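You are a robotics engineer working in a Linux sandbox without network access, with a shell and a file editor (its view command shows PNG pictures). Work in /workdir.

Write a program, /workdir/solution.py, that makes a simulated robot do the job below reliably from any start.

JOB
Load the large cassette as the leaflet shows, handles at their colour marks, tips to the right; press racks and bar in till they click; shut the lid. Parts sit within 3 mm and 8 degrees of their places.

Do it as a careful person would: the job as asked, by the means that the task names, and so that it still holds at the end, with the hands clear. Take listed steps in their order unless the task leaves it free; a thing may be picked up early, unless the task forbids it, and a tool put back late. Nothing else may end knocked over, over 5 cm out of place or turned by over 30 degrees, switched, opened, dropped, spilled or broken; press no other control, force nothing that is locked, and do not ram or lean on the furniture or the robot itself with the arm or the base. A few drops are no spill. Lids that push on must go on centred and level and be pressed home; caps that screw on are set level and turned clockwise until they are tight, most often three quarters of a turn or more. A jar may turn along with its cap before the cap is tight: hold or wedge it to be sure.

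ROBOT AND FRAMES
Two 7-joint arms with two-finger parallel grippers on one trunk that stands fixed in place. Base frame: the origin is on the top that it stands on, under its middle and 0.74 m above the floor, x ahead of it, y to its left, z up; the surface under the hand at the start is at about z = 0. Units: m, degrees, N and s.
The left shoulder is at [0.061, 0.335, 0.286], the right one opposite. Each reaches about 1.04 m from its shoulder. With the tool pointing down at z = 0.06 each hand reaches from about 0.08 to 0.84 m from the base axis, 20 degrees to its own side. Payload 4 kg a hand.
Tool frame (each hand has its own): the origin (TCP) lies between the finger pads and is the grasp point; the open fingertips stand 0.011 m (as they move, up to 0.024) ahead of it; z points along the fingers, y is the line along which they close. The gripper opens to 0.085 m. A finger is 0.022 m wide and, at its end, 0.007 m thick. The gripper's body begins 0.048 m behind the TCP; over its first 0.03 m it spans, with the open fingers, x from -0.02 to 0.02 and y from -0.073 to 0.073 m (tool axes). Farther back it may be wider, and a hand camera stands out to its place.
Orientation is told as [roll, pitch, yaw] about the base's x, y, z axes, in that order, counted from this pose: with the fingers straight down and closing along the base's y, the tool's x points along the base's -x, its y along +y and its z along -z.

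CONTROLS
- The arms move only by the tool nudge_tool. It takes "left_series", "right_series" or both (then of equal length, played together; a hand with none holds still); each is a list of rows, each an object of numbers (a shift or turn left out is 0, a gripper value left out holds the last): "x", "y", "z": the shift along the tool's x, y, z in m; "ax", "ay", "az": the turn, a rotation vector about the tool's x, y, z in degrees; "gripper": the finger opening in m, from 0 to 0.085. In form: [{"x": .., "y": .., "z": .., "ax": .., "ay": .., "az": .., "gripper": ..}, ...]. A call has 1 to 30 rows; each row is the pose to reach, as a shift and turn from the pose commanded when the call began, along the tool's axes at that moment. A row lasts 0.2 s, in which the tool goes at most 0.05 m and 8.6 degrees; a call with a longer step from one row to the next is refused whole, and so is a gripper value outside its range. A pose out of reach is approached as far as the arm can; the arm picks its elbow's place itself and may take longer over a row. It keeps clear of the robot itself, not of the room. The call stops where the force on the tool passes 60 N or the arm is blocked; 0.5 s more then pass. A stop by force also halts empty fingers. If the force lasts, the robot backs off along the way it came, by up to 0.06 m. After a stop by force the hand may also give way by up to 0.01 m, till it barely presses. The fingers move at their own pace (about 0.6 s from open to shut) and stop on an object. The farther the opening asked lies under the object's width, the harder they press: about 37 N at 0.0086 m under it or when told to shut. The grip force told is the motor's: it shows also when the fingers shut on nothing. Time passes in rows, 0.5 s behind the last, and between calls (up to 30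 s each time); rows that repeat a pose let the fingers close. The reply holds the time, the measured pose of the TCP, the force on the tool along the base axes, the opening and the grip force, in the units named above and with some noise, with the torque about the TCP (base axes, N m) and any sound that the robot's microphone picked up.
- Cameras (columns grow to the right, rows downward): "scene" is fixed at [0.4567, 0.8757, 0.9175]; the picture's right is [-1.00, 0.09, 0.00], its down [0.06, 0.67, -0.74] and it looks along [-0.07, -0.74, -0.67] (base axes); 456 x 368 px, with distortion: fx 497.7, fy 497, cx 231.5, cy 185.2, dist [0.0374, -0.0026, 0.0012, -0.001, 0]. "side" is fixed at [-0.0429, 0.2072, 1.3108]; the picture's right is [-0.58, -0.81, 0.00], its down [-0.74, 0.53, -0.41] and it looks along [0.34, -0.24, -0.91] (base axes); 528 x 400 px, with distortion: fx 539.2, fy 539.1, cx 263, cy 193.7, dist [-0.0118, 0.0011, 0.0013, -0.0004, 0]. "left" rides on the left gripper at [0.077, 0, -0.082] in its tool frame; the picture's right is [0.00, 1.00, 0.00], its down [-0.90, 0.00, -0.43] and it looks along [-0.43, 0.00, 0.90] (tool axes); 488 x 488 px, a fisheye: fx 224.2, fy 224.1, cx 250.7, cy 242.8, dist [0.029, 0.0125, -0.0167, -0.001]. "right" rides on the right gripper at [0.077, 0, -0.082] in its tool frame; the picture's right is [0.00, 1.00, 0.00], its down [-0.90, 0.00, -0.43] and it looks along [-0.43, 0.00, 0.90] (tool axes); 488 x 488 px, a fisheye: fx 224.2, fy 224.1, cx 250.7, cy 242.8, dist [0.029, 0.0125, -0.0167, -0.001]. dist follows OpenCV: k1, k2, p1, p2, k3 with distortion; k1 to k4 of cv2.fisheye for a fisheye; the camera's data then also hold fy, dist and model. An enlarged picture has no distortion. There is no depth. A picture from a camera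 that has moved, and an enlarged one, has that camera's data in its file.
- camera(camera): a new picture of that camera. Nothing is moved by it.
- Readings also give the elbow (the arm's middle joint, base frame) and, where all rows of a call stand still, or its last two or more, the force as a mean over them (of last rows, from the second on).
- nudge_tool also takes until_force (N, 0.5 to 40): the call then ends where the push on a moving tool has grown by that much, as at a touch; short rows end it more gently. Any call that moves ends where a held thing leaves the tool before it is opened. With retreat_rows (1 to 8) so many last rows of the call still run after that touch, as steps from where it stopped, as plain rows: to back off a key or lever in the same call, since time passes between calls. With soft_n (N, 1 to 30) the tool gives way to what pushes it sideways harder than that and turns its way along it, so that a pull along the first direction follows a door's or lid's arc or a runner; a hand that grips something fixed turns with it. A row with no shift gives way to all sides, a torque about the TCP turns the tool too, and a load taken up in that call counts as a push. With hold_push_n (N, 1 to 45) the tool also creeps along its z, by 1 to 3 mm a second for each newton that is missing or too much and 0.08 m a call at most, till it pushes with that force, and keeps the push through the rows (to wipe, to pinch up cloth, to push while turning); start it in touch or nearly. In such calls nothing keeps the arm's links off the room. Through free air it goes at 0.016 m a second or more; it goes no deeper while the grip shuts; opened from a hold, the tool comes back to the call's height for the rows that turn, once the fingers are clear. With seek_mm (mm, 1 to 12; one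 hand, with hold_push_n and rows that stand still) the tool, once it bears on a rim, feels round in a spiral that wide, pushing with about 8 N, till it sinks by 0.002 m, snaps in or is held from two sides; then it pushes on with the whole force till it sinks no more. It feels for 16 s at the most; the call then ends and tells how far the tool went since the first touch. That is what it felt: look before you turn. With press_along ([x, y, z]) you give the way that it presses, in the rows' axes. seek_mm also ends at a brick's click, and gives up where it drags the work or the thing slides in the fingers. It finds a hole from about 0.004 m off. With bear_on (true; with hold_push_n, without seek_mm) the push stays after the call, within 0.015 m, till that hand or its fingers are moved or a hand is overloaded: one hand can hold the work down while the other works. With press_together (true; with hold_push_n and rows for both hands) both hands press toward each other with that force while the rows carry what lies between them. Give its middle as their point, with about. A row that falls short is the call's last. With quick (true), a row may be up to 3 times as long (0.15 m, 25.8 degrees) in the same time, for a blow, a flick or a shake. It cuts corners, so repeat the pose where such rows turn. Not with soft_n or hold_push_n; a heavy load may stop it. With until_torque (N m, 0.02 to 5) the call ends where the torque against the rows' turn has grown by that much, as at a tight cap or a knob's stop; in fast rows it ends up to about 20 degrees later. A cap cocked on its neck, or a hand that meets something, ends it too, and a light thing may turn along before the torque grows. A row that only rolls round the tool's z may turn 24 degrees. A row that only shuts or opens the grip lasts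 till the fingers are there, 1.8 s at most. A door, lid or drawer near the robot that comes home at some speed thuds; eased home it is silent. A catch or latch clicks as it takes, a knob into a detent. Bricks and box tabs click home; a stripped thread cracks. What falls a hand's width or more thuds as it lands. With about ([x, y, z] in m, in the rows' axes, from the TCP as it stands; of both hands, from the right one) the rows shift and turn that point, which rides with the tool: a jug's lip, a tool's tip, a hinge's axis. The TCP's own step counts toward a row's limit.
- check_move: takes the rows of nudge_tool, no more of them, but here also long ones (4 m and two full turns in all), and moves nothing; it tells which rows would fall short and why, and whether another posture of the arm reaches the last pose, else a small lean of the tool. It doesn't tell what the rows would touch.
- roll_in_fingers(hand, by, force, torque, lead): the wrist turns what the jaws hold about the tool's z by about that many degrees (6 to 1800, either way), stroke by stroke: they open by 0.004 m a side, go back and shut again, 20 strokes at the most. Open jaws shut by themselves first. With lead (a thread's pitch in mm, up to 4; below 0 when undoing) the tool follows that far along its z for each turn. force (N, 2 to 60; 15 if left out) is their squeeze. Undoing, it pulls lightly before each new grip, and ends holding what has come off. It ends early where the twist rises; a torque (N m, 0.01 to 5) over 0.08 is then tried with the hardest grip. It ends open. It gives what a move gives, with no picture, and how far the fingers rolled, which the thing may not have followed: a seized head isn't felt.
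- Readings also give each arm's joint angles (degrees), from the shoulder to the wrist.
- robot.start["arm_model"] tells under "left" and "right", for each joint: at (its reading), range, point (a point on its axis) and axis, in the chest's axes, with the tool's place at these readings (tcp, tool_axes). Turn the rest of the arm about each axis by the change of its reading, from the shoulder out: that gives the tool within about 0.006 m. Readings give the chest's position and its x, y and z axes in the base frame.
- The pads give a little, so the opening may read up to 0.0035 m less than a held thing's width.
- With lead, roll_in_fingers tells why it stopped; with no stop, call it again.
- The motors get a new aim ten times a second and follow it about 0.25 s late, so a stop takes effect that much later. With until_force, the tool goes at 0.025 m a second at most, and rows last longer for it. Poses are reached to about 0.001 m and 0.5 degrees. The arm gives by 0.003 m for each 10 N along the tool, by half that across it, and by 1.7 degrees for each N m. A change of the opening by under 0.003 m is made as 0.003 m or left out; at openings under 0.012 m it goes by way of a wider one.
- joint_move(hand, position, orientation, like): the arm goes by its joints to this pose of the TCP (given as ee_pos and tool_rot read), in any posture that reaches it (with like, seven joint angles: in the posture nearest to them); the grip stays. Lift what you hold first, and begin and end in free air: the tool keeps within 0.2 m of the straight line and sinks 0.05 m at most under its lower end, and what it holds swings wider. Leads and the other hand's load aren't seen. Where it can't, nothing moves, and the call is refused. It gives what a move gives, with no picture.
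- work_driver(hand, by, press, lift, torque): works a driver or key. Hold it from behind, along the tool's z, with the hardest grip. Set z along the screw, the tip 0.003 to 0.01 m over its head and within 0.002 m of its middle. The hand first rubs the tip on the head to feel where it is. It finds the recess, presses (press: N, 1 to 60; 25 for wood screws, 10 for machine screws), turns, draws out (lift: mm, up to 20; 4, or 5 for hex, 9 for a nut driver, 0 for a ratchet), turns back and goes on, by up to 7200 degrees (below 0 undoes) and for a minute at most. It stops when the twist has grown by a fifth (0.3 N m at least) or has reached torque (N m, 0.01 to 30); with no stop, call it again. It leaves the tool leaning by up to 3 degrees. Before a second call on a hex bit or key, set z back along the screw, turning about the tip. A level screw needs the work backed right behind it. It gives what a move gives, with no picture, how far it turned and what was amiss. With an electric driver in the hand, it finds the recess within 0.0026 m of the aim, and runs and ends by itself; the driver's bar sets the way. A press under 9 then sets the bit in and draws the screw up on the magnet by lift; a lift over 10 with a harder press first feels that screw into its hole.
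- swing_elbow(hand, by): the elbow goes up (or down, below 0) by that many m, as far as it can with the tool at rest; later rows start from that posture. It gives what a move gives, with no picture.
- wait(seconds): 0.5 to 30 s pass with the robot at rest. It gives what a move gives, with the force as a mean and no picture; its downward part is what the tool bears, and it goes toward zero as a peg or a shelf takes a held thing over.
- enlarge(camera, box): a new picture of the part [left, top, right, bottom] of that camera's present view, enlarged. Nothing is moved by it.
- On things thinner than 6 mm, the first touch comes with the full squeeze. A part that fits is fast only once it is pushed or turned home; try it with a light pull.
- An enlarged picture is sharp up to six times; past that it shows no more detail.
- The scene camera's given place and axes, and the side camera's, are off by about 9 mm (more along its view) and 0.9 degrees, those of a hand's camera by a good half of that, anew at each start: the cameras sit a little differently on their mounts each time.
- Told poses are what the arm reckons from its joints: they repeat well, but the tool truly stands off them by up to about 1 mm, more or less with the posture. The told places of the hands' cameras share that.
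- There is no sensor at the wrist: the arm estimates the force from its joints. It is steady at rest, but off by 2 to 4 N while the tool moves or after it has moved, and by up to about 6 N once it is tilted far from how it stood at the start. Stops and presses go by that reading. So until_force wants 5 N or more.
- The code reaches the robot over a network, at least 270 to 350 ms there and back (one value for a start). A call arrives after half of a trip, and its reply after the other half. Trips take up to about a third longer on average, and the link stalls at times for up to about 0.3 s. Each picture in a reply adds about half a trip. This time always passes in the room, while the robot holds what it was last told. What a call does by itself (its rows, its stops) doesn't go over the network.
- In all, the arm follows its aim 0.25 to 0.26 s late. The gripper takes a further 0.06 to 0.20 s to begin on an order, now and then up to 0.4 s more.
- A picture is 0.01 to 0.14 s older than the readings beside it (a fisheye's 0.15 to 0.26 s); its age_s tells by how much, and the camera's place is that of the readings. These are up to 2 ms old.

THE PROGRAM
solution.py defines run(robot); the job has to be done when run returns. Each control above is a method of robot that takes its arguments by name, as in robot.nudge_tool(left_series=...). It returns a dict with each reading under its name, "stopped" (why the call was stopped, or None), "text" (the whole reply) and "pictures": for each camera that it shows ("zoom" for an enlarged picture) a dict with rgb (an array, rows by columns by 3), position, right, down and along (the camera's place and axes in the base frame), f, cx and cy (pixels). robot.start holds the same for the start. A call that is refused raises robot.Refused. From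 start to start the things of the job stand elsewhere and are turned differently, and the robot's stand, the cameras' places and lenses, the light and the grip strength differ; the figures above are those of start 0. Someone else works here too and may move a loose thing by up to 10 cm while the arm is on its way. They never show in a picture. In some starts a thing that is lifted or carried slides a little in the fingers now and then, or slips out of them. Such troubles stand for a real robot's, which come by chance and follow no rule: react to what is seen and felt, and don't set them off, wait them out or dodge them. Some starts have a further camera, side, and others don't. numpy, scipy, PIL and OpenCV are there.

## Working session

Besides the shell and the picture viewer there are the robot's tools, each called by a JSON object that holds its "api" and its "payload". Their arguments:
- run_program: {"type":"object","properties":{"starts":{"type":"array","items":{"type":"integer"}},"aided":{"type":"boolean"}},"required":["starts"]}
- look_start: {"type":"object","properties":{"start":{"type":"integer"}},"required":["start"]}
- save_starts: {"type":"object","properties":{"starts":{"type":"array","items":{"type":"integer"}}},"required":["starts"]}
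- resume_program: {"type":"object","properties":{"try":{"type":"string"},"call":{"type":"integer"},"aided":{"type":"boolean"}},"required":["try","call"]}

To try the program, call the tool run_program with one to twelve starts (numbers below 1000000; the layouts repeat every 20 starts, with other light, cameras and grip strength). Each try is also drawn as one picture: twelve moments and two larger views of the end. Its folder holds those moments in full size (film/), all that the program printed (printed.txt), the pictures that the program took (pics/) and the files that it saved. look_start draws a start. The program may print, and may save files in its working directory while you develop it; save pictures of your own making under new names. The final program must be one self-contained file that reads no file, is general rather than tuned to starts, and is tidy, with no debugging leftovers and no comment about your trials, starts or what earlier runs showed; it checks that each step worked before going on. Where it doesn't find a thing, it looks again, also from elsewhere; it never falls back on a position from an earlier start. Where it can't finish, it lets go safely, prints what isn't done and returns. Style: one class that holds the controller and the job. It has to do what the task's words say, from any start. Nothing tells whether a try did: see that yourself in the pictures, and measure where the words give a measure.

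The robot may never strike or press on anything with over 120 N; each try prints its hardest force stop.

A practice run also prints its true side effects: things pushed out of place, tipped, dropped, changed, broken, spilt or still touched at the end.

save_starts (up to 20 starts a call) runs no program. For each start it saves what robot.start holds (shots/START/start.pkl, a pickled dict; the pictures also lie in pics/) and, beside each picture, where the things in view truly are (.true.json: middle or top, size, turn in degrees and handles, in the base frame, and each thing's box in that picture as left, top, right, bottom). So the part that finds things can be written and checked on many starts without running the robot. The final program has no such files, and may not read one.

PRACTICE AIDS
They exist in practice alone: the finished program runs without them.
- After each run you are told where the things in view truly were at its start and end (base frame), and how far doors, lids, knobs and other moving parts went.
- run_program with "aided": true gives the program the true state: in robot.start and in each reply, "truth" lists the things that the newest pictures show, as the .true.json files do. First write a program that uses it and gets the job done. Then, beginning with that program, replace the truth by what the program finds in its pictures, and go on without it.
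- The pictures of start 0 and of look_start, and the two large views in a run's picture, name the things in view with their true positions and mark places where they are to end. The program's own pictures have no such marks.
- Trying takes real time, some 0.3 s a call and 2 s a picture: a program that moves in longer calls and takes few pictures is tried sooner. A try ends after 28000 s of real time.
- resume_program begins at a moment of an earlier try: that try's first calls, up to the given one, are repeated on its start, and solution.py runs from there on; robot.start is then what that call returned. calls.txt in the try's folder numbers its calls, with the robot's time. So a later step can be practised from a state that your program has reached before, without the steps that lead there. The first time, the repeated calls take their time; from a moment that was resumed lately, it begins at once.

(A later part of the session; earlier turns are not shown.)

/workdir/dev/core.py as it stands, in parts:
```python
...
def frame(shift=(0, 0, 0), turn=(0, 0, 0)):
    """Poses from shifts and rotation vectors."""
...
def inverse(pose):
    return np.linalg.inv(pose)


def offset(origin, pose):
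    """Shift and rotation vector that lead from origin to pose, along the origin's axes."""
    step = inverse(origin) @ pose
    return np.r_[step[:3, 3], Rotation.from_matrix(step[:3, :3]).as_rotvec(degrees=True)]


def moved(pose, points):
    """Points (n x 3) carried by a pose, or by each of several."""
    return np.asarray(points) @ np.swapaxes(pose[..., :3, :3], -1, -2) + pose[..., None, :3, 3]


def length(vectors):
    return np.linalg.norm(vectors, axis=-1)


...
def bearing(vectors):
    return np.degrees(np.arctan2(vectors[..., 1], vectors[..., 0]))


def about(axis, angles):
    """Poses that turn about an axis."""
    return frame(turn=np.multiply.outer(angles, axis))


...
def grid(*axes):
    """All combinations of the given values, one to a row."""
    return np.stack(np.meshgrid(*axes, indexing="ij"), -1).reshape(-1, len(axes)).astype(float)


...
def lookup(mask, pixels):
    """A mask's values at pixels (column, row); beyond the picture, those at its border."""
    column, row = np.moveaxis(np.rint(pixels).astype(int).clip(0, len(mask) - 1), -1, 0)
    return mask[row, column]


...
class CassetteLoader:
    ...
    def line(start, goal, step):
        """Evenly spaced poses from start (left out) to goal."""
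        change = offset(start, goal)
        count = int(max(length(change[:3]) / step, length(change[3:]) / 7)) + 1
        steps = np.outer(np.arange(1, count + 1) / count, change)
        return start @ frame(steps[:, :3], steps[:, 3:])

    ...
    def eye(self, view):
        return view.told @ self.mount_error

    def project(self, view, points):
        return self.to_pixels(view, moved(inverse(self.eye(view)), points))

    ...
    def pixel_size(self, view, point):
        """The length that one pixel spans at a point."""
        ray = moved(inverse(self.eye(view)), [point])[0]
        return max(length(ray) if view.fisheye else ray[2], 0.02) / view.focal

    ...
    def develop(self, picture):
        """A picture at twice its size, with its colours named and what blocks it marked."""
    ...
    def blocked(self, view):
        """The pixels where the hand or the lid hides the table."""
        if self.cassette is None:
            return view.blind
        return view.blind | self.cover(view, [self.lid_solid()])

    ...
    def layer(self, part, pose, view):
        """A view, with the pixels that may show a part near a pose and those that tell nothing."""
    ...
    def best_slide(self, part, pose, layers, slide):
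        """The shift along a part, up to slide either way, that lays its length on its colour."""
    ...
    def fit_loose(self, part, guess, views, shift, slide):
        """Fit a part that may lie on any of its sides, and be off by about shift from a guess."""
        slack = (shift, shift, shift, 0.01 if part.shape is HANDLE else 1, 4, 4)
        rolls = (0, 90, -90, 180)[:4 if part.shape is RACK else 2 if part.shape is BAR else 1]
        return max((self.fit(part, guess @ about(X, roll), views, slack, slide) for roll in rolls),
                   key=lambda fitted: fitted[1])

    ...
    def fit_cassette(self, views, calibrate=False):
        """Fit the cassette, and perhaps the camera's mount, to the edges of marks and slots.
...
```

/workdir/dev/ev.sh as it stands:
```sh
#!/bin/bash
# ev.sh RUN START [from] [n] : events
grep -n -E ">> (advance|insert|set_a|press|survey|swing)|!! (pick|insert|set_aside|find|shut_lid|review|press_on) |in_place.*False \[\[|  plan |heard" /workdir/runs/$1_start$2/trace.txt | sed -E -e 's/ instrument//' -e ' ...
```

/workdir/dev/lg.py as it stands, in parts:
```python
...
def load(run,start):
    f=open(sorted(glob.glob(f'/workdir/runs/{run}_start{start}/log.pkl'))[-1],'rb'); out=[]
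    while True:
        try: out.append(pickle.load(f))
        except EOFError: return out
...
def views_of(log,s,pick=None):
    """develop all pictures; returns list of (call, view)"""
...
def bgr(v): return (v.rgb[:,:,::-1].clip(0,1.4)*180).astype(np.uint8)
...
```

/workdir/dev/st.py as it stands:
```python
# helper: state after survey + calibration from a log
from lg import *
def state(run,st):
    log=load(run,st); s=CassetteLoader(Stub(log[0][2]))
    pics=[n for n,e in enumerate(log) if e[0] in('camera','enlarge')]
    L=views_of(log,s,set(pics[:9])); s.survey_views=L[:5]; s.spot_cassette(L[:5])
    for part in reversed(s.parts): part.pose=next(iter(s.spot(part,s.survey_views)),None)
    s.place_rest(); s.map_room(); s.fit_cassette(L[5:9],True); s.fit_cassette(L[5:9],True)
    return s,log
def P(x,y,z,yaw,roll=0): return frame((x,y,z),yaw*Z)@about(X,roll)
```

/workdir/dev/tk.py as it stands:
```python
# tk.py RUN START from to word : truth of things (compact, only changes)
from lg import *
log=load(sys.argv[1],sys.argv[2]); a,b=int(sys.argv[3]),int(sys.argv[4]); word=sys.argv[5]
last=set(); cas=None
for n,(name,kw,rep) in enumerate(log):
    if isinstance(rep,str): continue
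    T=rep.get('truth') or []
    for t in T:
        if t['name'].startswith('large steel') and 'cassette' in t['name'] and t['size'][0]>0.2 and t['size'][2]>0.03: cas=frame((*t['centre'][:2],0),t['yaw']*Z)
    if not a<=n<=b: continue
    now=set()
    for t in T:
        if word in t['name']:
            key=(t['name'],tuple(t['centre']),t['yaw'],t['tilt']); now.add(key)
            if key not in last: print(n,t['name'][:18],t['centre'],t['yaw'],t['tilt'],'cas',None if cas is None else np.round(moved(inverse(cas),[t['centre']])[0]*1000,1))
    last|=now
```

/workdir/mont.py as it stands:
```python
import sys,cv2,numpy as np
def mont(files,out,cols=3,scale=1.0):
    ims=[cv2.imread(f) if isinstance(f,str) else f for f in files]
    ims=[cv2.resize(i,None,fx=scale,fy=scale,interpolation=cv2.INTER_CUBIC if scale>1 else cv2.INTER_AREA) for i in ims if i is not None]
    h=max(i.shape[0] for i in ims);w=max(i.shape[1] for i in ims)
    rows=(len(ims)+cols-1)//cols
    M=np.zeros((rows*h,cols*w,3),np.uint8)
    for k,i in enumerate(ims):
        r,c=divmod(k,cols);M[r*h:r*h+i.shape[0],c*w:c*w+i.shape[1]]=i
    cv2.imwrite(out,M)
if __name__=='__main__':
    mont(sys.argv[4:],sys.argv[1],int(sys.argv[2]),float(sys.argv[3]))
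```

View /workdir/v/a.png

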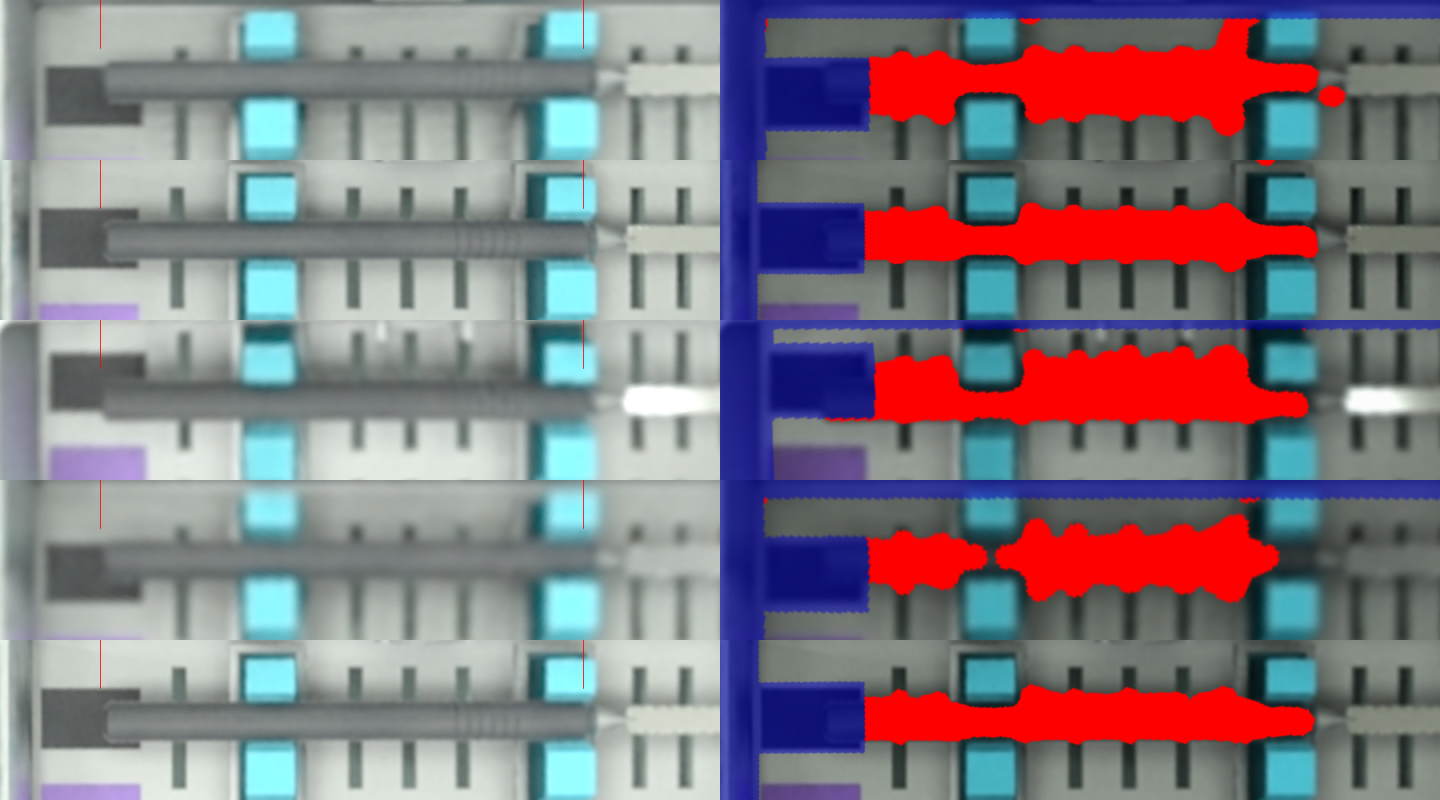

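```bash
cd /workdir/dev; ls -la ../runs/*/log.pkl | awk '{print $5/1e6, $9}'; df -h /workdir | tail -1; ./ev.sh 015 4 0 200 | grep -n -i "black\|purple" | head -60
```

```text
14.8618 ../runs/007_start0/log.pkl
14.8819 ../runs/007_start1/log.pkl
14.8667 ../runs/007_start14/log.pkl
14.8652 ../runs/007_start15/log.pkl
14.87 ../runs/007_start17/log.pkl
14.8658 ../runs/007_start18/log.pkl
14.8687 ../runs/007_start19/log.pkl
14.8643 ../runs/007_start3/log.pkl
14.8541 ../runs/007_start4/log.pkl
14.8708 ../runs/007_start6/log.pkl
14.8634 ../runs/007_start8/log.pkl
14.8804 ../runs/007_start9/log.pkl
36.7962 ../runs/008_start0/log.pkl
0.013795 ../runs/009_start0/log.pkl
37.6134 ../runs/010_start0/log.pkl
75.6485 ../runs/015_start3/log.pkl
137.182 ../runs/015_start4/log.pkl
66.8444 ../runs/015_start5/log.pkl
162.977 ../runs/015_start6/log.pkl
84.2891 ../runs/015_start7/log.pkl
76.994 ../runs/015_start9/log.pkl
/dev/vda        252G  2.7G   79G   4% /
13:174:>> advance [black P(.309 -.333 .005 y90 p0 r-0)]
16:225: off black [[-4.9,0.7,-0.0,-0.0,0.0,0.0]] 
17:226:>> advance [black P(.248 -.630 .019 y6 p-0 r-0)]
18:235: off black [[-7.3,0.2,-0.0,0.0,0.0,-0.0]] 
21:265: off black [[-4.3,0.6,-0.0,-0.0,0.0,0.5]] 
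22:266:>> advance [black P(.248 -.630 .019 y6 p-0 r-0)]
23:275: off black [[-14.8,-0.3,-0.0,-0.0,0.0,0.7]] 
26:314: off black [[-5.0,-0.1,-0.0,-0.0,0.0,0.3]] 
27:315:>> advance [black P(.247 -.631 .019 y6 p-0 r0)]
28:324: off black [[-15.1,-0.8,-0.0,-0.0,0.0,0.8]] 
30:331: !! pick the black is no longer where it was
31:343: off black [[-5.3,1.3,-0.0,-0.0,0.0,0.2]] 
32:344:>> advance [black P(.247 -.631 .019 y6 p-0 r-0)]
33:353: off black [[-17.4,0.6,-0.0,-0.0,0.0,0.6]] 
35:361: !! pick the black is no longer where it was
36:373: off black [[-5.5,0.7,-0.0,-0.0,0.0,0.3]] 
37:374:>> advance [black P(.247 -.631 .019 y6 p-0 r0)]
38:383: off black [[-12.8,0.0,-0.0,-0.0,0.0,0.5]] 
41:414: off black [[-3.4,-0.0,-0.0,-0.0,0.0,0.6]] 
42:415:>> advance [black P(.249 -.631 .019 y7 p-0 r0)]
43:424: off black [[-4.0,-0.0,-0.0,-0.0,0.0,0.7]] 
46:454: off black [[-5.8,-0.2,-0.0,-0.0,0.0,0.4]] 
47:455:>> advance [black P(.246 -.632 .019 y7 p-0 r0)]
48:464: off black [[-5.4,-0.7,-0.0,-0.0,0.0,0.3]] 
51:494: off black [[-10.2,-0.2,-0.0,-0.0,0.0,0.0]] 
52:495:>> advance [black P(.243 -.633 .019 y7 p-0 r-0)]
53:504: off black [[-13.4,-0.5,-0.0,-0.0,0.0,0.1]] 
56:535: off black [[-2.7,0.2,0.0,0.0,-0.0,0.5]] 
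57:536:>> advance [black P(.249 -.632 .019 y7 p0 r0)]
58:545: off black [[-2.1,-0.1,-0.0,-0.0,0.0,0.3]] 
61:575: off black [[-4.5,-0.0,-0.0,-0.0,0.0,0.5]] 
62:576:>> advance [black P(.249 -.633 .019 y8 p-0 r0)]
63:585: off black [[-5.7,-0.4,-0.0,-0.0,0.0,0.6]] 
83:879:>> advance [purple P(.291 -.327 .019 y90 p0 r-0)]
86:926: off purple [[-4.6,-0.4,-0.0,-0.0,0.0,0.1]] 
87:935:>> advance [purple P(.247 -.610 .019 y7 p-0 r-0)]
88:944: off purple [[-13.6,0.3,0.0,0.0,-0.0,0.1]] 
90:951: !! pick the purple is no longer where it was
91:964: off purple [[-4.9,-0.2,-0.0,-0.0,0.0,0.1]] 
92:973:>> advance [purple P(.246 -.610 .019 y7 p-0 r-0)]
93:982: off purple [[-13.2,0.5,0.0,-0.0,-0.0,-0.0]] 
95:990: !! pick the purple is no longer where it was
96:1003: off purple [[-4.8,-0.2,0.0,0.0,-0.0,0.1]] 
97:1012:>> advance [purple P(.245 -.609 .019 y7 p0 r-0)]
98:1021: off purple [[-7.2,0.0,0.0,0.0,-0.0,0.0]] 
```

```bash
cd /workdir/dev; cat > ds.py <<'EOF'
# ds.py RUN START... : dataset of rectified strips round each handle (truth-aligned), in tray / in hand / on rest
from st import *
import re
def build(run,st):
    s,log=state(run,st)
    for p in s.parts: p.pose=None
    out=[]
    yaw0=None
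    for n,(name,kw,rep) in enumerate(log):
        if isinstance(rep,str): continue
        if 'right_ee_pos' in rep: s.reading=rep
        if name!='enlarge' or n<25: continue
        T=rep['truth']; cas=[t for t in T if t['name']=='large steel cassette']
        hs=[]
        for p in s.instruments:
            for t in T:
                if t['name'].startswith(p.colour+' ') and max(t.get('size',[0]))>0.15 and min(t['size'])<0.02 and abs(t['tilt'])<400:
                    Lt=163 if p.colour=='blue' else 161 if p.colour=='black' else 154
                    hs.append((p,frame(t['centre'],t['yaw']*Z)@frame(-(Lt/2-60)/1000*X)))
        if not cas: continue
        lid=[t for t in T if t['name']=='large cassette lid']
        if lid and lid[0]['centre'][2]<0.1: continue
        tc=frame((*cas[0]['centre'][:2],0),cas[0]['yaw']*Z)
        inn=[(p,q) for p,q in hs if (abs(inverse(tc)@q)[:2,3]<(0.06,0.09)).all()]
        if not inn: continue
        v=s.develop(rep['pictures']['zoom']); s.cassette=tc
        for p,q in hs: p.pose=q
        if s.fit_cassette([v])<0.5: continue
        tc=frame((*cas[0]['centre'][:2],0),bearing(s.cassette[:3,0])*Z)
        for p,q in inn:
            q=s.cassette@inverse(tc)@q
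            held=q[2,3]>0.03
            if not held: q=frame(q[:3,3],bearing(s.cassette[:3,0])*Z)
            g=grid(np.arange(-40,41)*0.00025,np.arange(-400,441)*0.00025,[0])[:,[1,0,2]]
            px=s.project(v,moved(q,g)).reshape(81,841,2).astype(np.float32)
            if px[40,400].min()<0 or px[40,400].max()>975: continue
            out.append(dict(st=st,n=n,colour=p.colour,held=held,q=q,cas=s.cassette,eye=(inverse(q)@s.eye(v))[:3,3],ps=s.pixel_size(v,q[:3,3]),
                rgb=cv2.remap(v.rgb,px[...,0],px[...,1],1).astype(np.float16),mask=lookup(v.masks[p.colour],px),blind=lookup(s.blocked(v) if not held else v.blind,px),
                bar=any(t['name']=='orange holding bar' and 0.02<t['centre'][2] for t in T)))
        for p in s.parts: p.pose=None
    pickle.dump(out,open(f'/workdir/dev/ds_{run}_{st}.pkl','wb')); print(st,len(out))
if __name__=='__main__':
    for st in sys.argv[2:]: build(sys.argv[1],st)
EOF
(python ds.py 015 3 4 5 & python ds.py 015 6 7 9; wait)
cat > dv.py <<'EOF'
from lg import *
D=[d for f in sorted(glob.glob('ds_*.pkl')) for d in pickle.load(open(f,'rb'))]
def strip(d):
    a=(d['rgb'].astype(np.float32)[:,:,::-1].clip(0,1)**0.6*255).astype(np.uint8).copy()
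    a[-8:][d['mask'][40][None].repeat(8,0)]=(0,0,255); a[-8:][d['blind'][40][None].repeat(8,0)]=(255,0,0)
    for x in (-60,60.8): cv2.line(a,(int((x+100)*4),0),(int((x+100)*4),15),(0,0,255))
    cv2.putText(a,'%s/%d %.0f %.0f %.0f'%(d['st'],d['n'],*(d['eye']*1000)),(250,14),0,0.5,(0,255,255),1)
    return a
if __name__=='__main__':
    S=[d for d in D if d['colour']==sys.argv[1] and d['held']==(sys.argv[2]=='h') and d['st'] in sys.argv[3].split(',') and not d['bar']]
    S=S[::max(1,len(S)//28)][:28]
    mont([strip(d) for d in S],'/workdir/v/a.png',2,0.85)
EOF
python dv.py purple t 4
```

```text
6 218
7 131
9 95
3 111
4 316
5 107
```

View /workdir/v/a.png

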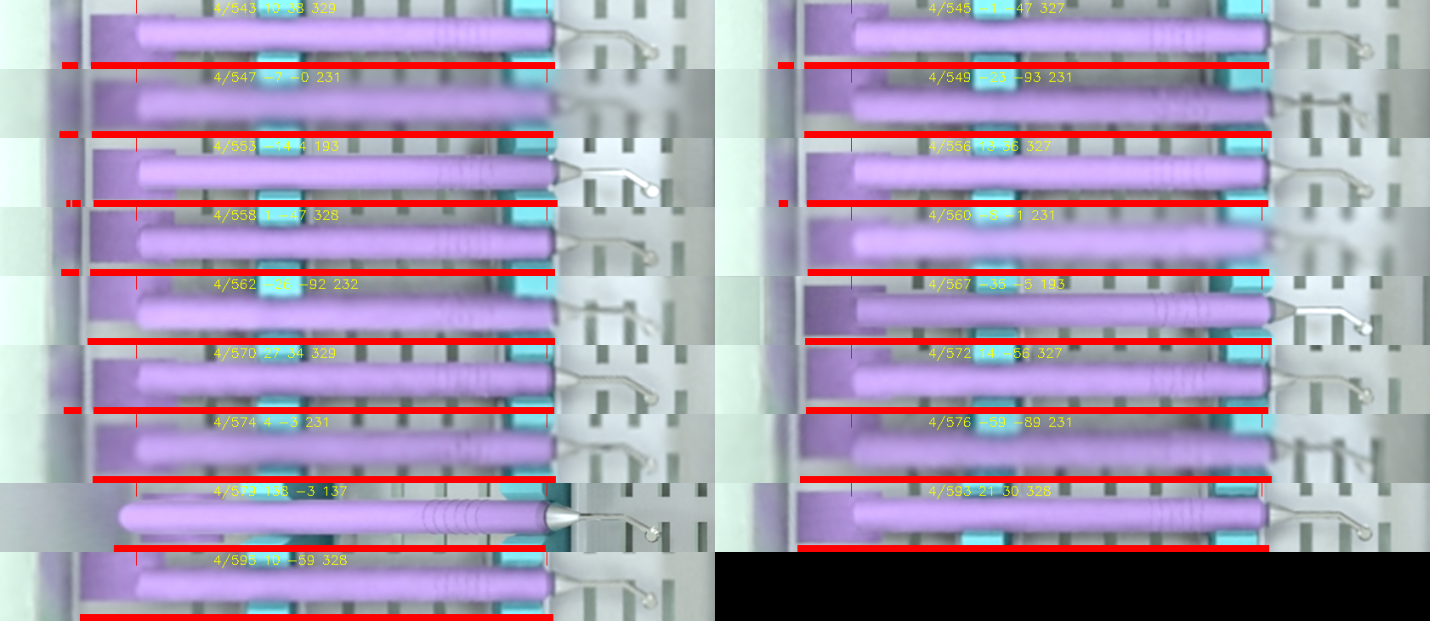

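```bash
cd /workdir/dev; sed -n 900,946p ../runs/015_start4/trace.txt | grep -v "nudge\|>> find\|True \[" | cut -c1-170 | grep -v "measure \(bl\|ye\|re\|gr\)"; python tk.py 015 4 520 560 "purple"; cat > t15.py <<'EOF'
from st import *
s,log=state('015','4')
p=s.instruments[1]
ims=[]
V=views_of(log,s,{543,545,547,549}); s.fit_cassette(V[:2]);s.fit_cassette(V[:2]); print(s.cassette[:3,3],bearing(s.cassette[:3,0]))
for v in V:
    true=s.cassette@frame((-0.015-0.0044,-0.0375,0.019))
    _,mask,blocked=s.layer(p,true,v)
    pose,ov,sh=s.fit_loose(p,true,[v],0.006,0.012)
    print(v.n,np.round(offset(true,pose)*(1e3,1e3,1e3,1,1,1),1),ov.round(2), s.best_slide(p,true,[(v,mask,blocked)],0.012))
    g=grid(np.arange(-0.02,0.02,0.0002),np.arange(-0.1,0.08,0.0002),[0])[:,[1,0,2]]
    px=s.project(v,moved(true,g)).reshape(200,900,2).astype(np.float32)
    im=bgr(v); lab=im.copy(); lab[mask]=(0,0,255); lab[blocked]=lab[blocked]//2+np.array([100,0,0],np.uint8)
    a=cv2.remap((v.rgb[:,:,::-1].clip(0,1)**0.6*255).astype(np.uint8),px[...,0],px[...,1],1); b=cv2.remap(lab,px[...,0],px[...,1],1)
    for x in (-60,60.8): cv2.line(a,(int((x+100)*5),0),(int((x+100)*5),60),(0,0,255))
    ims+=[a,b]
mont(ims,'/workdir/v/a.png',2,0.7)
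EOF
python t15.py
```

```text
#530 enlarge [77, 56, 407, 386]
   check_grasp  -> . in tool P(-0.0080 0.0005 -0.0220 y0.1 p-28.5 r-0.1) ov=0.91/1.00
>> insert []
#536 enlarge [77, 56, 407, 386]
   check_grasp  -> . in tool P(-0.0081 0.0007 -0.0230 y0.6 p-28.5 r0.2) ov=0.89/1.00
   fit_cassette  -> 0.822 P(0.2598 -0.5700 0.0000 y7.8 p0.0 r0.0) 
>> review []
#543 enlarge [145, 45, 346, 246]
#545 enlarge [202, 78, 387, 263]
   fit_cassette  -> 0.598 P(0.2619 -0.5703 0.0000 y7.7 p0.0 r0.0) 
   measure purple instrument P(0.2475 -0.6104 0.0190 y7.8 p-0.0 r-0.0) -> True  ov=0.91/0.86
   in_place purple instrument P(0.2475 -0.6104 0.0190 y7.8 p-0.0 r-0.0) -> False [[-4.6, -0.4, -0.0, -0.0, 0.0, 0.1]] 
>> advance [purple instrument P(0.2475 -0.6104 0.0190 y7.8 p-0.0 r-0.0)]
#547 enlarge [94, 20, 407, 333]
   spot purple instrument P(0.2475 -0.6104 0.0190 y7.8 p-0.0 r-0.0) -> [P(0.2441 -0.6110 0.0179 y7.7 p-2.2 r-0.0)]  
   measure purple instrument P(0.2393 -0.6117 0.0190 y7.7 p-0.0 r-0.0) -> True  ov=0.85/0.81
#549 enlarge [95, 77, 387, 368]
   measure purple instrument P(0.2385 -0.6110 0.0190 y7.8 p0.0 r-0.0) -> True  ov=0.82/0.81
   in_place purple instrument P(0.2385 -0.6110 0.0190 y7.8 p0.0 r-0.0) -> False [[-13.6, 0.3, 0.0, 0.0, -0.0, 0.1]] 
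   plan purple instrument P(0.2385 -0.6110 0.0190 y7.8 p0.0 r-0.0) -> plan c=3.4 seat=P(-0.0150 -0.0375 0.0190 y0.0 p0.0 r0.0) roll=0 g=P(0.0182 0.0000 0.0213 y180.0 p20.
>> pick [purple instrument P(0.2385 -0.6110 0.0190 y7.8 p0.0 r-0.0)]
520 purple burnisher [0.29, -0.34, 0.019] -91.0 15 cas [ 57.7 223.6  19. ]
528 purple burnisher [0.291, -0.34, 0.019] -91.0 14 cas [ 58.7 223.5  19. ]
529 purple burnisher [0.291, -0.32, 0.066] -91.0 14 cas [ 61.1 243.4  66. ]
530 purple burnisher [0.291, -0.32, 0.065] -90.0 14 cas [ 61.1 243.4  65. ]
531 purple burnisher [0.342, -0.298, 0.277] -115.0 9 cas [114.4 259.  277. ]
532 purple burnisher [0.35, -0.362, 0.272] 180.0 43 cas [114.6 194.5 272. ]
533 purple burnisher [0.365, -0.427, 0.274] 84.0 51 cas [121.5 128.1 274. ]
534 purple burnisher [0.378, -0.498, 0.277] 22.0 24 cas [125.8  56.1 277. ]
535 purple burnisher [0.269, -0.63, 0.08] 8.0 14 cas [  1.5 -61.6  80. ]
537 purple burnisher [0.264, -0.607, 0.041] 7.0 14 cas [ -0.7 -38.2  41. ]
538 purple burnisher [0.264, -0.607, 0.022] 7.0 14 cas [ -0.7 -38.2  22. ]
539 purple burnisher [0.263, -0.607, 0.019] 7.0 15 cas [ -1.7 -38.1  19. ]
[ 0.2618 -0.5703  0.    ] 7.690953348138273
543 [ 0.6  0.   0.7  0.   1.3 -0.1] 0.92 0.0015000000000000013
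545 [ 0.2 -0.6 -0.9 -0.   1.7  0.5] 0.92 0.00030000000000000165
547 [-4.2 -0.5  0.4 -0.   2.8  0. ] 0.84 0.0
549 [-2.9 -0.1  1.2 -0.   0.7  0.4] 0.88 -0.0005999999999999998
```

View /workdir/v/a.png

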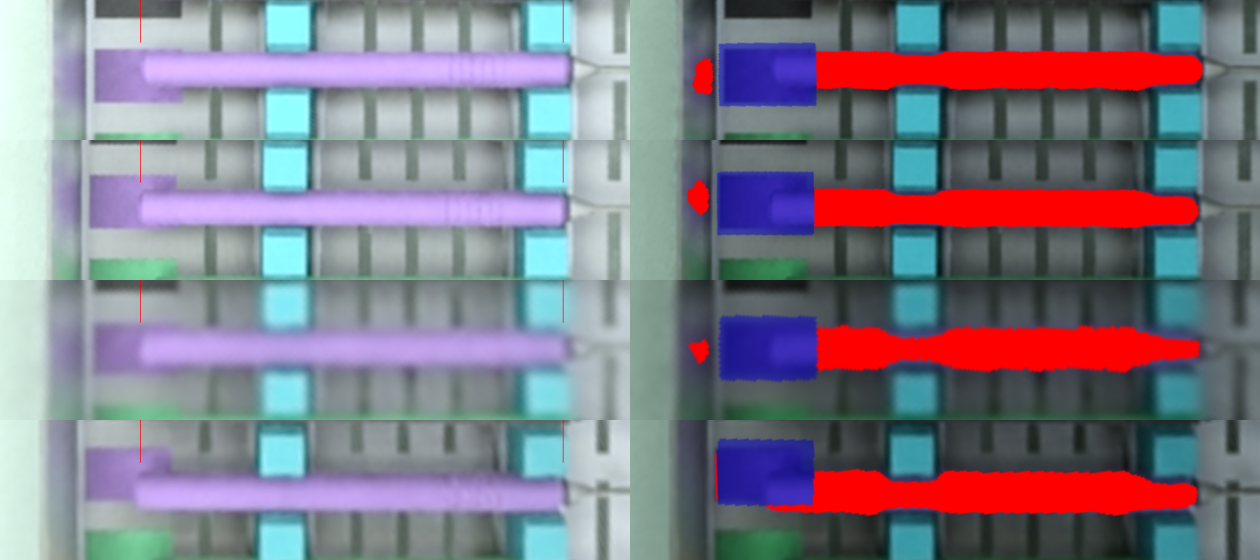

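```bash
cd /workdir/dev; cat > pe.py <<'EOF'
# pe.py RUN START... : true axial error of each handle insertion (aided runs)
from lg import *
import re
for st in sys.argv[2:]:
    log=load(sys.argv[1],st); tr=open(f'/workdir/runs/{sys.argv[1]}_start{st}/trace.txt').read().split('\n')
    def tru(n,col):
        T=log[n][2]['truth']; c=[t for t in T if t['name']=='large steel cassette']; h=[t for t in T if t['name'].startswith(col+' ') and max(t.get('size',[0]))>0.15 and min(t['size'])<0.02]
        if not c or not h: return None
        return moved(inverse(frame((*c[0]['centre'][:2],0),yaw*Z)),[h[0]['centre']])[0]*1000-({'blue':6.5,'black':5.5}.get(col,2),0,0), np.array(c[0]['centre'])
    col=None; ins=False; out=[]
    for l in tr:
        m=re.match(r'#(\d+)',l)
        if m: n=int(m[1])
        m=re.match(r'>> advance \[(\w+) instrument',l)
        if l.startswith('>> advance'): col=m[1] if m else None
        m=re.search(r'plan .* g=P\((\S+) \S+ \S+ y(\S+) p(\S+) r(\S+)\)',l)
        if m: g=[float(x) for x in m.groups()]; chk=[]
        m=re.search(r'in tool P\((\S+) (\S+) (\S+) y(\S+) p(\S+)',l)
        if m: chk.append([float(x) for x in m.groups()])
        m=re.search(r'fit_cassette  -> \S+ P\((\S+) (\S+) \S+ y(\S+)',l)
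        if m:
            yaw=float(m[3]); c=np.array([float(m[1]),float(m[2])])
            if ins=='chk': c0=c; ins='wait'
            elif ins=='rev' and col:
                t=tru(n,col); ins='m'; c1=c
        if l.startswith('>> insert'): ins='chk'
        if l.startswith('>> review') and ins=='wait': ins='rev'
        if '!! insert' in l: ins=False
        m=re.search(r'in_place (\w+) .*\[\[(\S+),',l)
        if ins=='m' and m and m[1]==col and t:
            d=(c0-c1)@about(Z,yaw)[:2,0]*1000
            print(st,n,col[:3],'g x%3.0f %s p%3.0f'%(g[0]*1000,'rear ' if abs(g[1])>90 else 'front',g[2]),'chk',' '.join('(%.1f %.1f %.1f)'%(k[0]*1e3,k[2]*1e3,k[4]) for k in chk),'dcas %.1f'%d,'TRUE %.1f meas %s'%(t[0][0],m[2])); ins=False
EOF
python pe.py 015 3 4 5 6 7 9
```

```text
3 154 bla g x-40 front p-10 chk (-42.1 -16.0 9.1) (-43.2 -15.6 8.5) dcas -0.1 TRUE -1.3 meas -1.0
3 183 blu g x  1 rear  p -9 chk (-3.5 -20.1 -8.9) (-4.2 -18.4 -10.6) dcas -0.0 TRUE 0.4 meas 0.6
3 210 yel g x 11 rear  p -9 chk (-13.6 -17.7 -9.2) (-13.3 -17.5 -9.5) dcas 0.6 TRUE -0.7 meas -0.8
3 239 red g x 16 rear  p-10 chk (-18.8 -17.6 -9.3) (-18.9 -17.8 -8.7) dcas 0.5 TRUE -0.2 meas -0.1
3 266 gre g x  6 rear  p -9 chk (-8.8 -19.9 -8.8) (-8.3 -20.8 -8.9) dcas -0.3 TRUE -0.7 meas -0.1
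3 312 pur g x  9 front p-10 chk (6.1 -24.3 9.1) (5.7 -24.4 9.3) dcas 0.1 TRUE -0.3 meas -0.0
4 150 bla g x-12 rear  p-30 chk (1.9 -27.7 -28.5) (1.9 -27.7 -28.5) dcas -3.0 TRUE -4.4 meas -4.9
4 173 bla g x-44 front p  0 chk (-45.8 -18.7 -0.1) (-46.6 -18.6 -0.7) dcas -1.6 TRUE -4.4 meas -4.3
4 204 bla g x-36 front p-20 chk (-47.3 -4.9 19.7) (-47.7 -4.6 18.8) dcas -1.7 TRUE -5.6 meas -5.0
4 257 bla g x-44 front p  0 chk (-46.8 -19.0 -0.5) (-47.5 -19.1 -1.1) dcas -0.8 TRUE -3.9 meas -3.4
4 280 bla g x-36 front p-20 chk (-42.1 -6.8 19.8) (-43.4 -5.8 19.4) dcas 0.0 TRUE -6.1 meas -5.8
4 303 bla g x-36 front p-20 chk (-45.2 -5.4 19.4) (-47.7 -3.4 18.9) dcas -0.6 TRUE -9.4 meas -10.2
4 327 bla g x-52 front p 20 chk (-45.2 -39.2 -20.3) (-45.2 -39.2 -20.3) dcas 0.3 TRUE -3.3 meas -2.7
4 350 bla g x-44 front p  0 chk (-47.3 -18.8 -0.4) (-48.1 -18.5 -1.2) dcas -0.7 TRUE -3.8 meas -4.5
4 374 bla g x-52 front p 20 chk (-41.8 -37.9 -20.0) (-41.8 -37.9 -20.0) dcas -0.1 TRUE -0.9 meas -0.8
4 402 blu g x -7 rear  p-29 chk (-1.8 -24.5 -28.6) (-3.8 -22.8 -30.5) dcas -0.0 TRUE 1.0 meas -0.9
4 430 yel g x 14 rear  p 10 chk (-11.1 -22.4 10.4) (-11.3 -22.7 11.1) dcas -0.0 TRUE 2.1 meas 0.5
4 458 red g x -8 rear  p-20 chk (0.3 -24.1 -18.9) (0.3 -25.4 -19.4) dcas -1.2 TRUE -1.2 meas -2.6
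4 487 red g x 10 rear  p  0 chk (-9.9 -18.6 0.0) (-10.5 -18.8 1.1) dcas 0.3 TRUE 0.6 meas -0.4
4 515 gre g x  4 rear  p 10 chk (-1.3 -21.9 10.8) (-1.0 -21.9 10.8) dcas -1.2 TRUE 0.2 meas -0.2
4 545 pur g x -2 rear  p-30 chk (-8.0 -22.0 -28.5) (-8.1 -23.0 -28.5) dcas -2.0 TRUE -4.1 meas -4.6
4 595 pur g x 13 front p-20 chk (4.1 -25.9 20.3) (3.8 -25.6 20.8) dcas -0.2 TRUE -0.9 meas -1.5
5 159 bla g x 33 rear  p 19 chk (-24.7 -31.5 21.0) (-25.0 -31.6 20.8) dcas -0.4 TRUE 1.0 meas 1.2
5 191 blu g x  6 rear  p -9 chk (-9.9 -19.5 -8.6) (-10.2 -18.7 -9.5) dcas -1.6 TRUE -0.4 meas 0.6
5 215 yel g x 10 rear  p  0 chk (-10.1 -19.0 0.9) (-10.1 -19.2 0.7) dcas -0.3 TRUE -0.1 meas -0.1
5 238 red g x  6 rear  p-10 chk (-8.8 -19.0 -8.6) (-8.7 -19.7 -8.3) dcas -0.4 TRUE -0.7 meas -0.9
5 261 gre g x  6 rear  p-10 chk (-9.7 -20.3 -9.3) (-9.5 -20.9 -9.1) dcas -0.5 TRUE -0.3 meas 0.1
5 285 pur g x  7 rear  p-20 chk (-13.7 -18.8 -18.3) (-14.1 -19.3 -18.5) dcas 0.0 TRUE -0.9 meas -0.6
6 390 bla g x -3 rear  p-19 chk (-3.7 -24.4 -18.8) (-3.6 -24.3 -19.6) dcas -1.5 TRUE -4.1 meas -2.9
6 434 bla g x-44 front p  0 chk (-44.0 -19.0 0.0) (-55.5 -19.9 -1.6) dcas 1.3 TRUE 2.2 meas 4.0
6 458 bla g x -7 rear  p-26 chk (-14.8 -15.5 -29.9) (-10.8 -16.2 -32.1) dcas -2.3 TRUE 7.3 meas 7.4
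6 482 bla g x-12 rear  p-26 chk (-7.9 -20.1 -30.5) (-10.3 -17.1 -31.0) dcas -1.3 TRUE 12.4 meas 13.1
6 570 bla g x-40 front p-10 chk (-42.6 -15.6 8.8) (-42.6 -15.6 8.8) dcas 0.6 TRUE -1.7 meas -0.2
6 596 blu g x 10 rear  p  0 chk (-8.9 -18.4 3.4) (-9.0 -18.0 2.6) dcas 0.1 TRUE -1.1 meas 0.2
6 619 yel g x 10 rear  p  0 chk (-9.4 -18.2 1.1) (-9.5 -18.8 1.1) dcas -0.9 TRUE -0.4 meas 0.1
6 642 red g x 10 rear  p  0 chk (-9.7 -18.9 0.2) (-9.7 -19.5 0.6) dcas -0.4 TRUE -0.4 meas -0.1
6 665 gre g x 10 rear  p  0 chk (-9.5 -19.3 2.1) (-9.5 -20.0 2.6) dcas -0.9 TRUE -1.4 meas -0.2
6 689 pur g x  2 rear  p-20 chk (-9.2 -21.2 -18.8) (-9.4 -22.6 -18.3) dcas -1.1 TRUE -2.5 meas -3.0
6 712 pur g x  2 rear  p-20 chk (-9.5 -20.1 -19.4) (-9.4 -21.3 -18.3) dcas -1.2 TRUE -2.5 meas -2.3
6 736 pur g x  2 rear  p-20 chk (-10.2 -19.2 -19.5) (-10.2 -19.8 -18.8) dcas -1.3 TRUE -1.5 meas -1.1
7 113 bla g x -3 rear  p-19 chk (-3.3 -24.7 -20.9) (-8.1 -23.9 -22.9) dcas 1.0 TRUE 4.2 meas 3.8
7 139 bla g x -3 front p 18 chk (3.1 -21.2 -20.2) (2.6 -21.1 -20.4) dcas 0.4 TRUE -1.7 meas -2.8
7 164 bla g x-40 front p-10 chk (-50.6 -12.1 9.9) (-51.3 -11.8 9.6) dcas 0.4 TRUE -1.7 meas -2.7
7 215 bla g x 33 rear  p 18 chk (-23.9 -31.4 20.0) (-23.9 -31.4 20.0) dcas 0.2 TRUE -0.7 meas -1.2
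7 243 blu g x  4 front p-10 chk (0.9 -21.3 9.3) (0.6 -20.7 9.7) dcas -0.1 TRUE 0.7 meas 0.8
7 269 yel g x  7 rear  p-20 chk (-13.4 -18.8 -18.8) (-13.4 -19.4 -18.8) dcas 0.6 TRUE -1.3 meas -1.2
7 296 red g x  4 front p-10 chk (2.1 -21.7 8.2) (1.3 -22.2 10.0) dcas 0.2 TRUE 0.2 meas -0.6
7 322 gre g x  9 rear  p 10 chk (-5.8 -22.9 11.1) (-5.3 -23.8 11.1) dcas -0.1 TRUE -0.3 meas -0.2
7 365 pur g x-40 front p-10 chk (-42.7 -15.4 9.6) (-42.7 -15.2 9.6) dcas -0.1 TRUE 1.3 meas 0.1
9 187 bla g x -8 rear  p-20 chk (0.7 -27.6 -21.7) (-4.8 -26.4 -21.7) dcas 0.7 TRUE 2.8 meas 4.5
9 212 bla g x 28 rear  p 18 chk (-19.2 -29.7 20.0) (-19.7 -31.1 19.7) dcas 0.5 TRUE -0.4 meas 0.6
9 235 blu g x 10 rear  p  0 chk (-9.6 -18.8 1.2) (-9.6 -18.4 0.7) dcas 1.2 TRUE -0.2 meas 1.2
9 258 yel g x 10 rear  p  0 chk (-10.2 -18.5 0.8) (-10.0 -18.5 0.4) dcas 0.4 TRUE -1.0 meas 0.3
9 281 red g x 10 rear  p  0 chk (-10.9 -19.1 0.3) (-10.6 -19.8 0.7) dcas 0.5 TRUE -0.8 meas 0.5
9 304 gre g x 10 rear  p  0 chk (-9.6 -18.9 1.1) (-9.2 -19.5 1.2) dcas -0.1 TRUE -1.9 meas 0.0
9 327 pur g x  6 rear  p-10 chk (-8.8 -20.3 -9.1) (-9.1 -20.4 -9.5) dcas 0.6 TRUE -0.9 meas 0.4
```

```bash
cd /workdir/dev; python dv.py black t 3,4,5,6,7,9
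```

```text
(no output)
```

View /workdir/v/a.png

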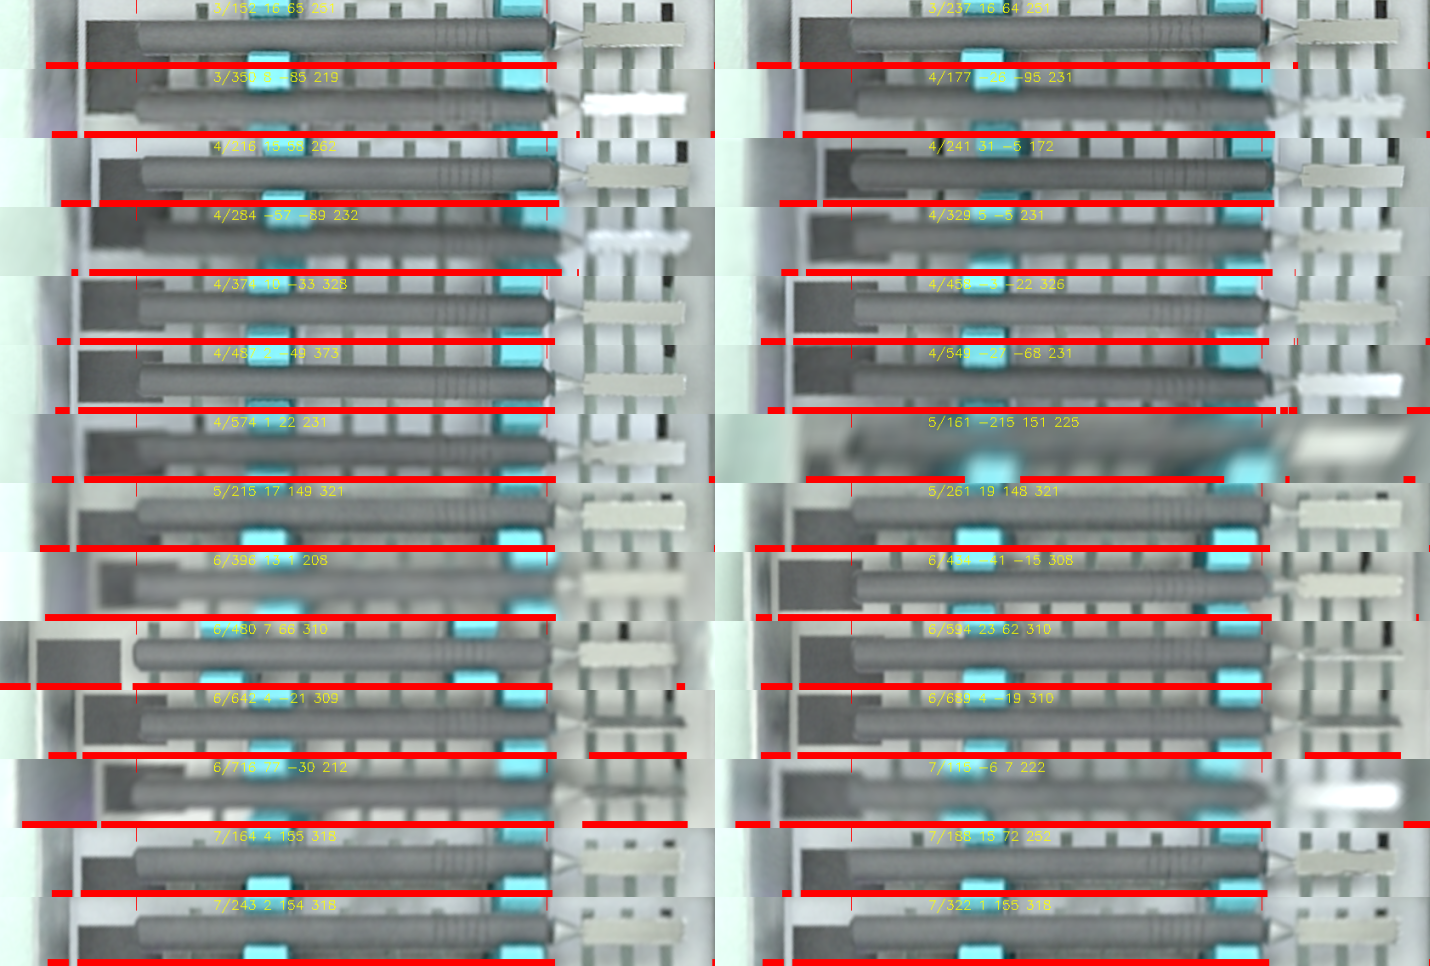

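```bash
cd /workdir/dev; cat > t16.py <<'EOF'
from dv import *
xs=np.arange(-400,441)*0.25
def edge(d,sgn):
    m=d['mask'][40]; b=d['blind'][40]
    idx=np.where(sgn*xs>45)[0][::sgn]
    for k,i in enumerate(idx[:-6]):
        if b[i]: return None
        if not m[idx[k:k+5]].any(): return xs[i]-sgn*0.125
R={}
for d in D:
    if d['held'] or d['bar'] or d['ps']>0.00045: continue
    e=edge(d,1)
    if e is None: continue
    t=(d['eye'][0]-0.061)/length(d['eye'][1:])
    R.setdefault(d['colour'],[]).append((e,t,int(d['st']),d['ps']*1000))
for c,r in R.items():
    r=np.array(r); print(c,len(r),'pct',np.percentile(r[:,0],[2,10,50,90,98]).round(1),'by start',[(s,np.median(r[r[:,2]==s,0])) for s in (3,4,5,6,7,9) if (r[:,2]==s).any()])
r=np.array([x for v in R.values() for x in v])
for a in np.arange(-1,1.2,0.2):
    k=(r[:,1]>=a)&(r[:,1]<a+0.2)
    if k.any(): print(round(a,1),k.sum(),np.percentile(r[k,0],[10,50,90]))
print(np.percentile([d['ps']*1000 for d in D if not d['held']],[5,25,50,75,95]))
EOF
python t16.py; python dv.py black h 3,4,5,6,7,9
```

```text
black 168 pct [48.8 62.4 63.4 64.4 69.3] by start [(3, np.float64(63.375)), (4, np.float64(63.375)), (5, np.float64(63.125)), (6, np.float64(63.625)), (7, np.float64(62.625)), (9, np.float64(63.375))]
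blue 88 pct [60.9 61.1 62.6 63.4 65.8] by start [(3, np.float64(62.375)), (4, np.float64(61.125)), (5, np.float64(62.625)), (6, np.float64(63.125)), (7, np.float64(62.25)), (9, np.float64(63.375))]
yellow 73 pct [61.4 61.4 62.6 63.6 65.5] by start [(3, np.float64(63.125)), (4, np.float64(61.625)), (5, np.float64(62.625)), (6, np.float64(62.625)), (7, np.float64(62.875)), (9, np.float64(63.625))]
red 61 pct [61.9 62.1 62.6 63.9 66.5] by start [(3, np.float64(63.375)), (4, np.float64(62.125)), (5, np.float64(62.375)), (6, np.float64(62.875)), (7, np.float64(62.125)), (9, np.float64(63.875))]
green 44 pct [51.1 61.9 62.6 63.8 65.3] by start [(3, np.float64(62.875)), (4, np.float64(62.125)), (5, np.float64(62.125)), (6, np.float64(62.875)), (7, np.float64(62.625)), (9, np.float64(63.875))]
purple 27 pct [61.3 62.3 62.9 63.7 67. ] by start [(3, np.float64(62.875)), (4, np.float64(62.875)), (5, np.float64(62.375)), (6, np.float64(62.875)), (7, np.float64(62.125)), (9, np.float64(63.5))]
-1.0 10 [61.775 65.125 70.55 ]
-0.8 11 [63.875 64.375 67.625]
-0.6 10 [62.575 63.75  65.175]
-0.4 28 [62.55  63.625 63.875]
-0.2 371 [61.625 62.875 63.625]
-0.0 2 [62.9 63.  63.1]
0.2 2 [62.375 62.375 62.375]
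0.4 5 [59.625 59.625 60.375]
[0.2784 0.3399 0.3897 0.5322 0.8935]
```

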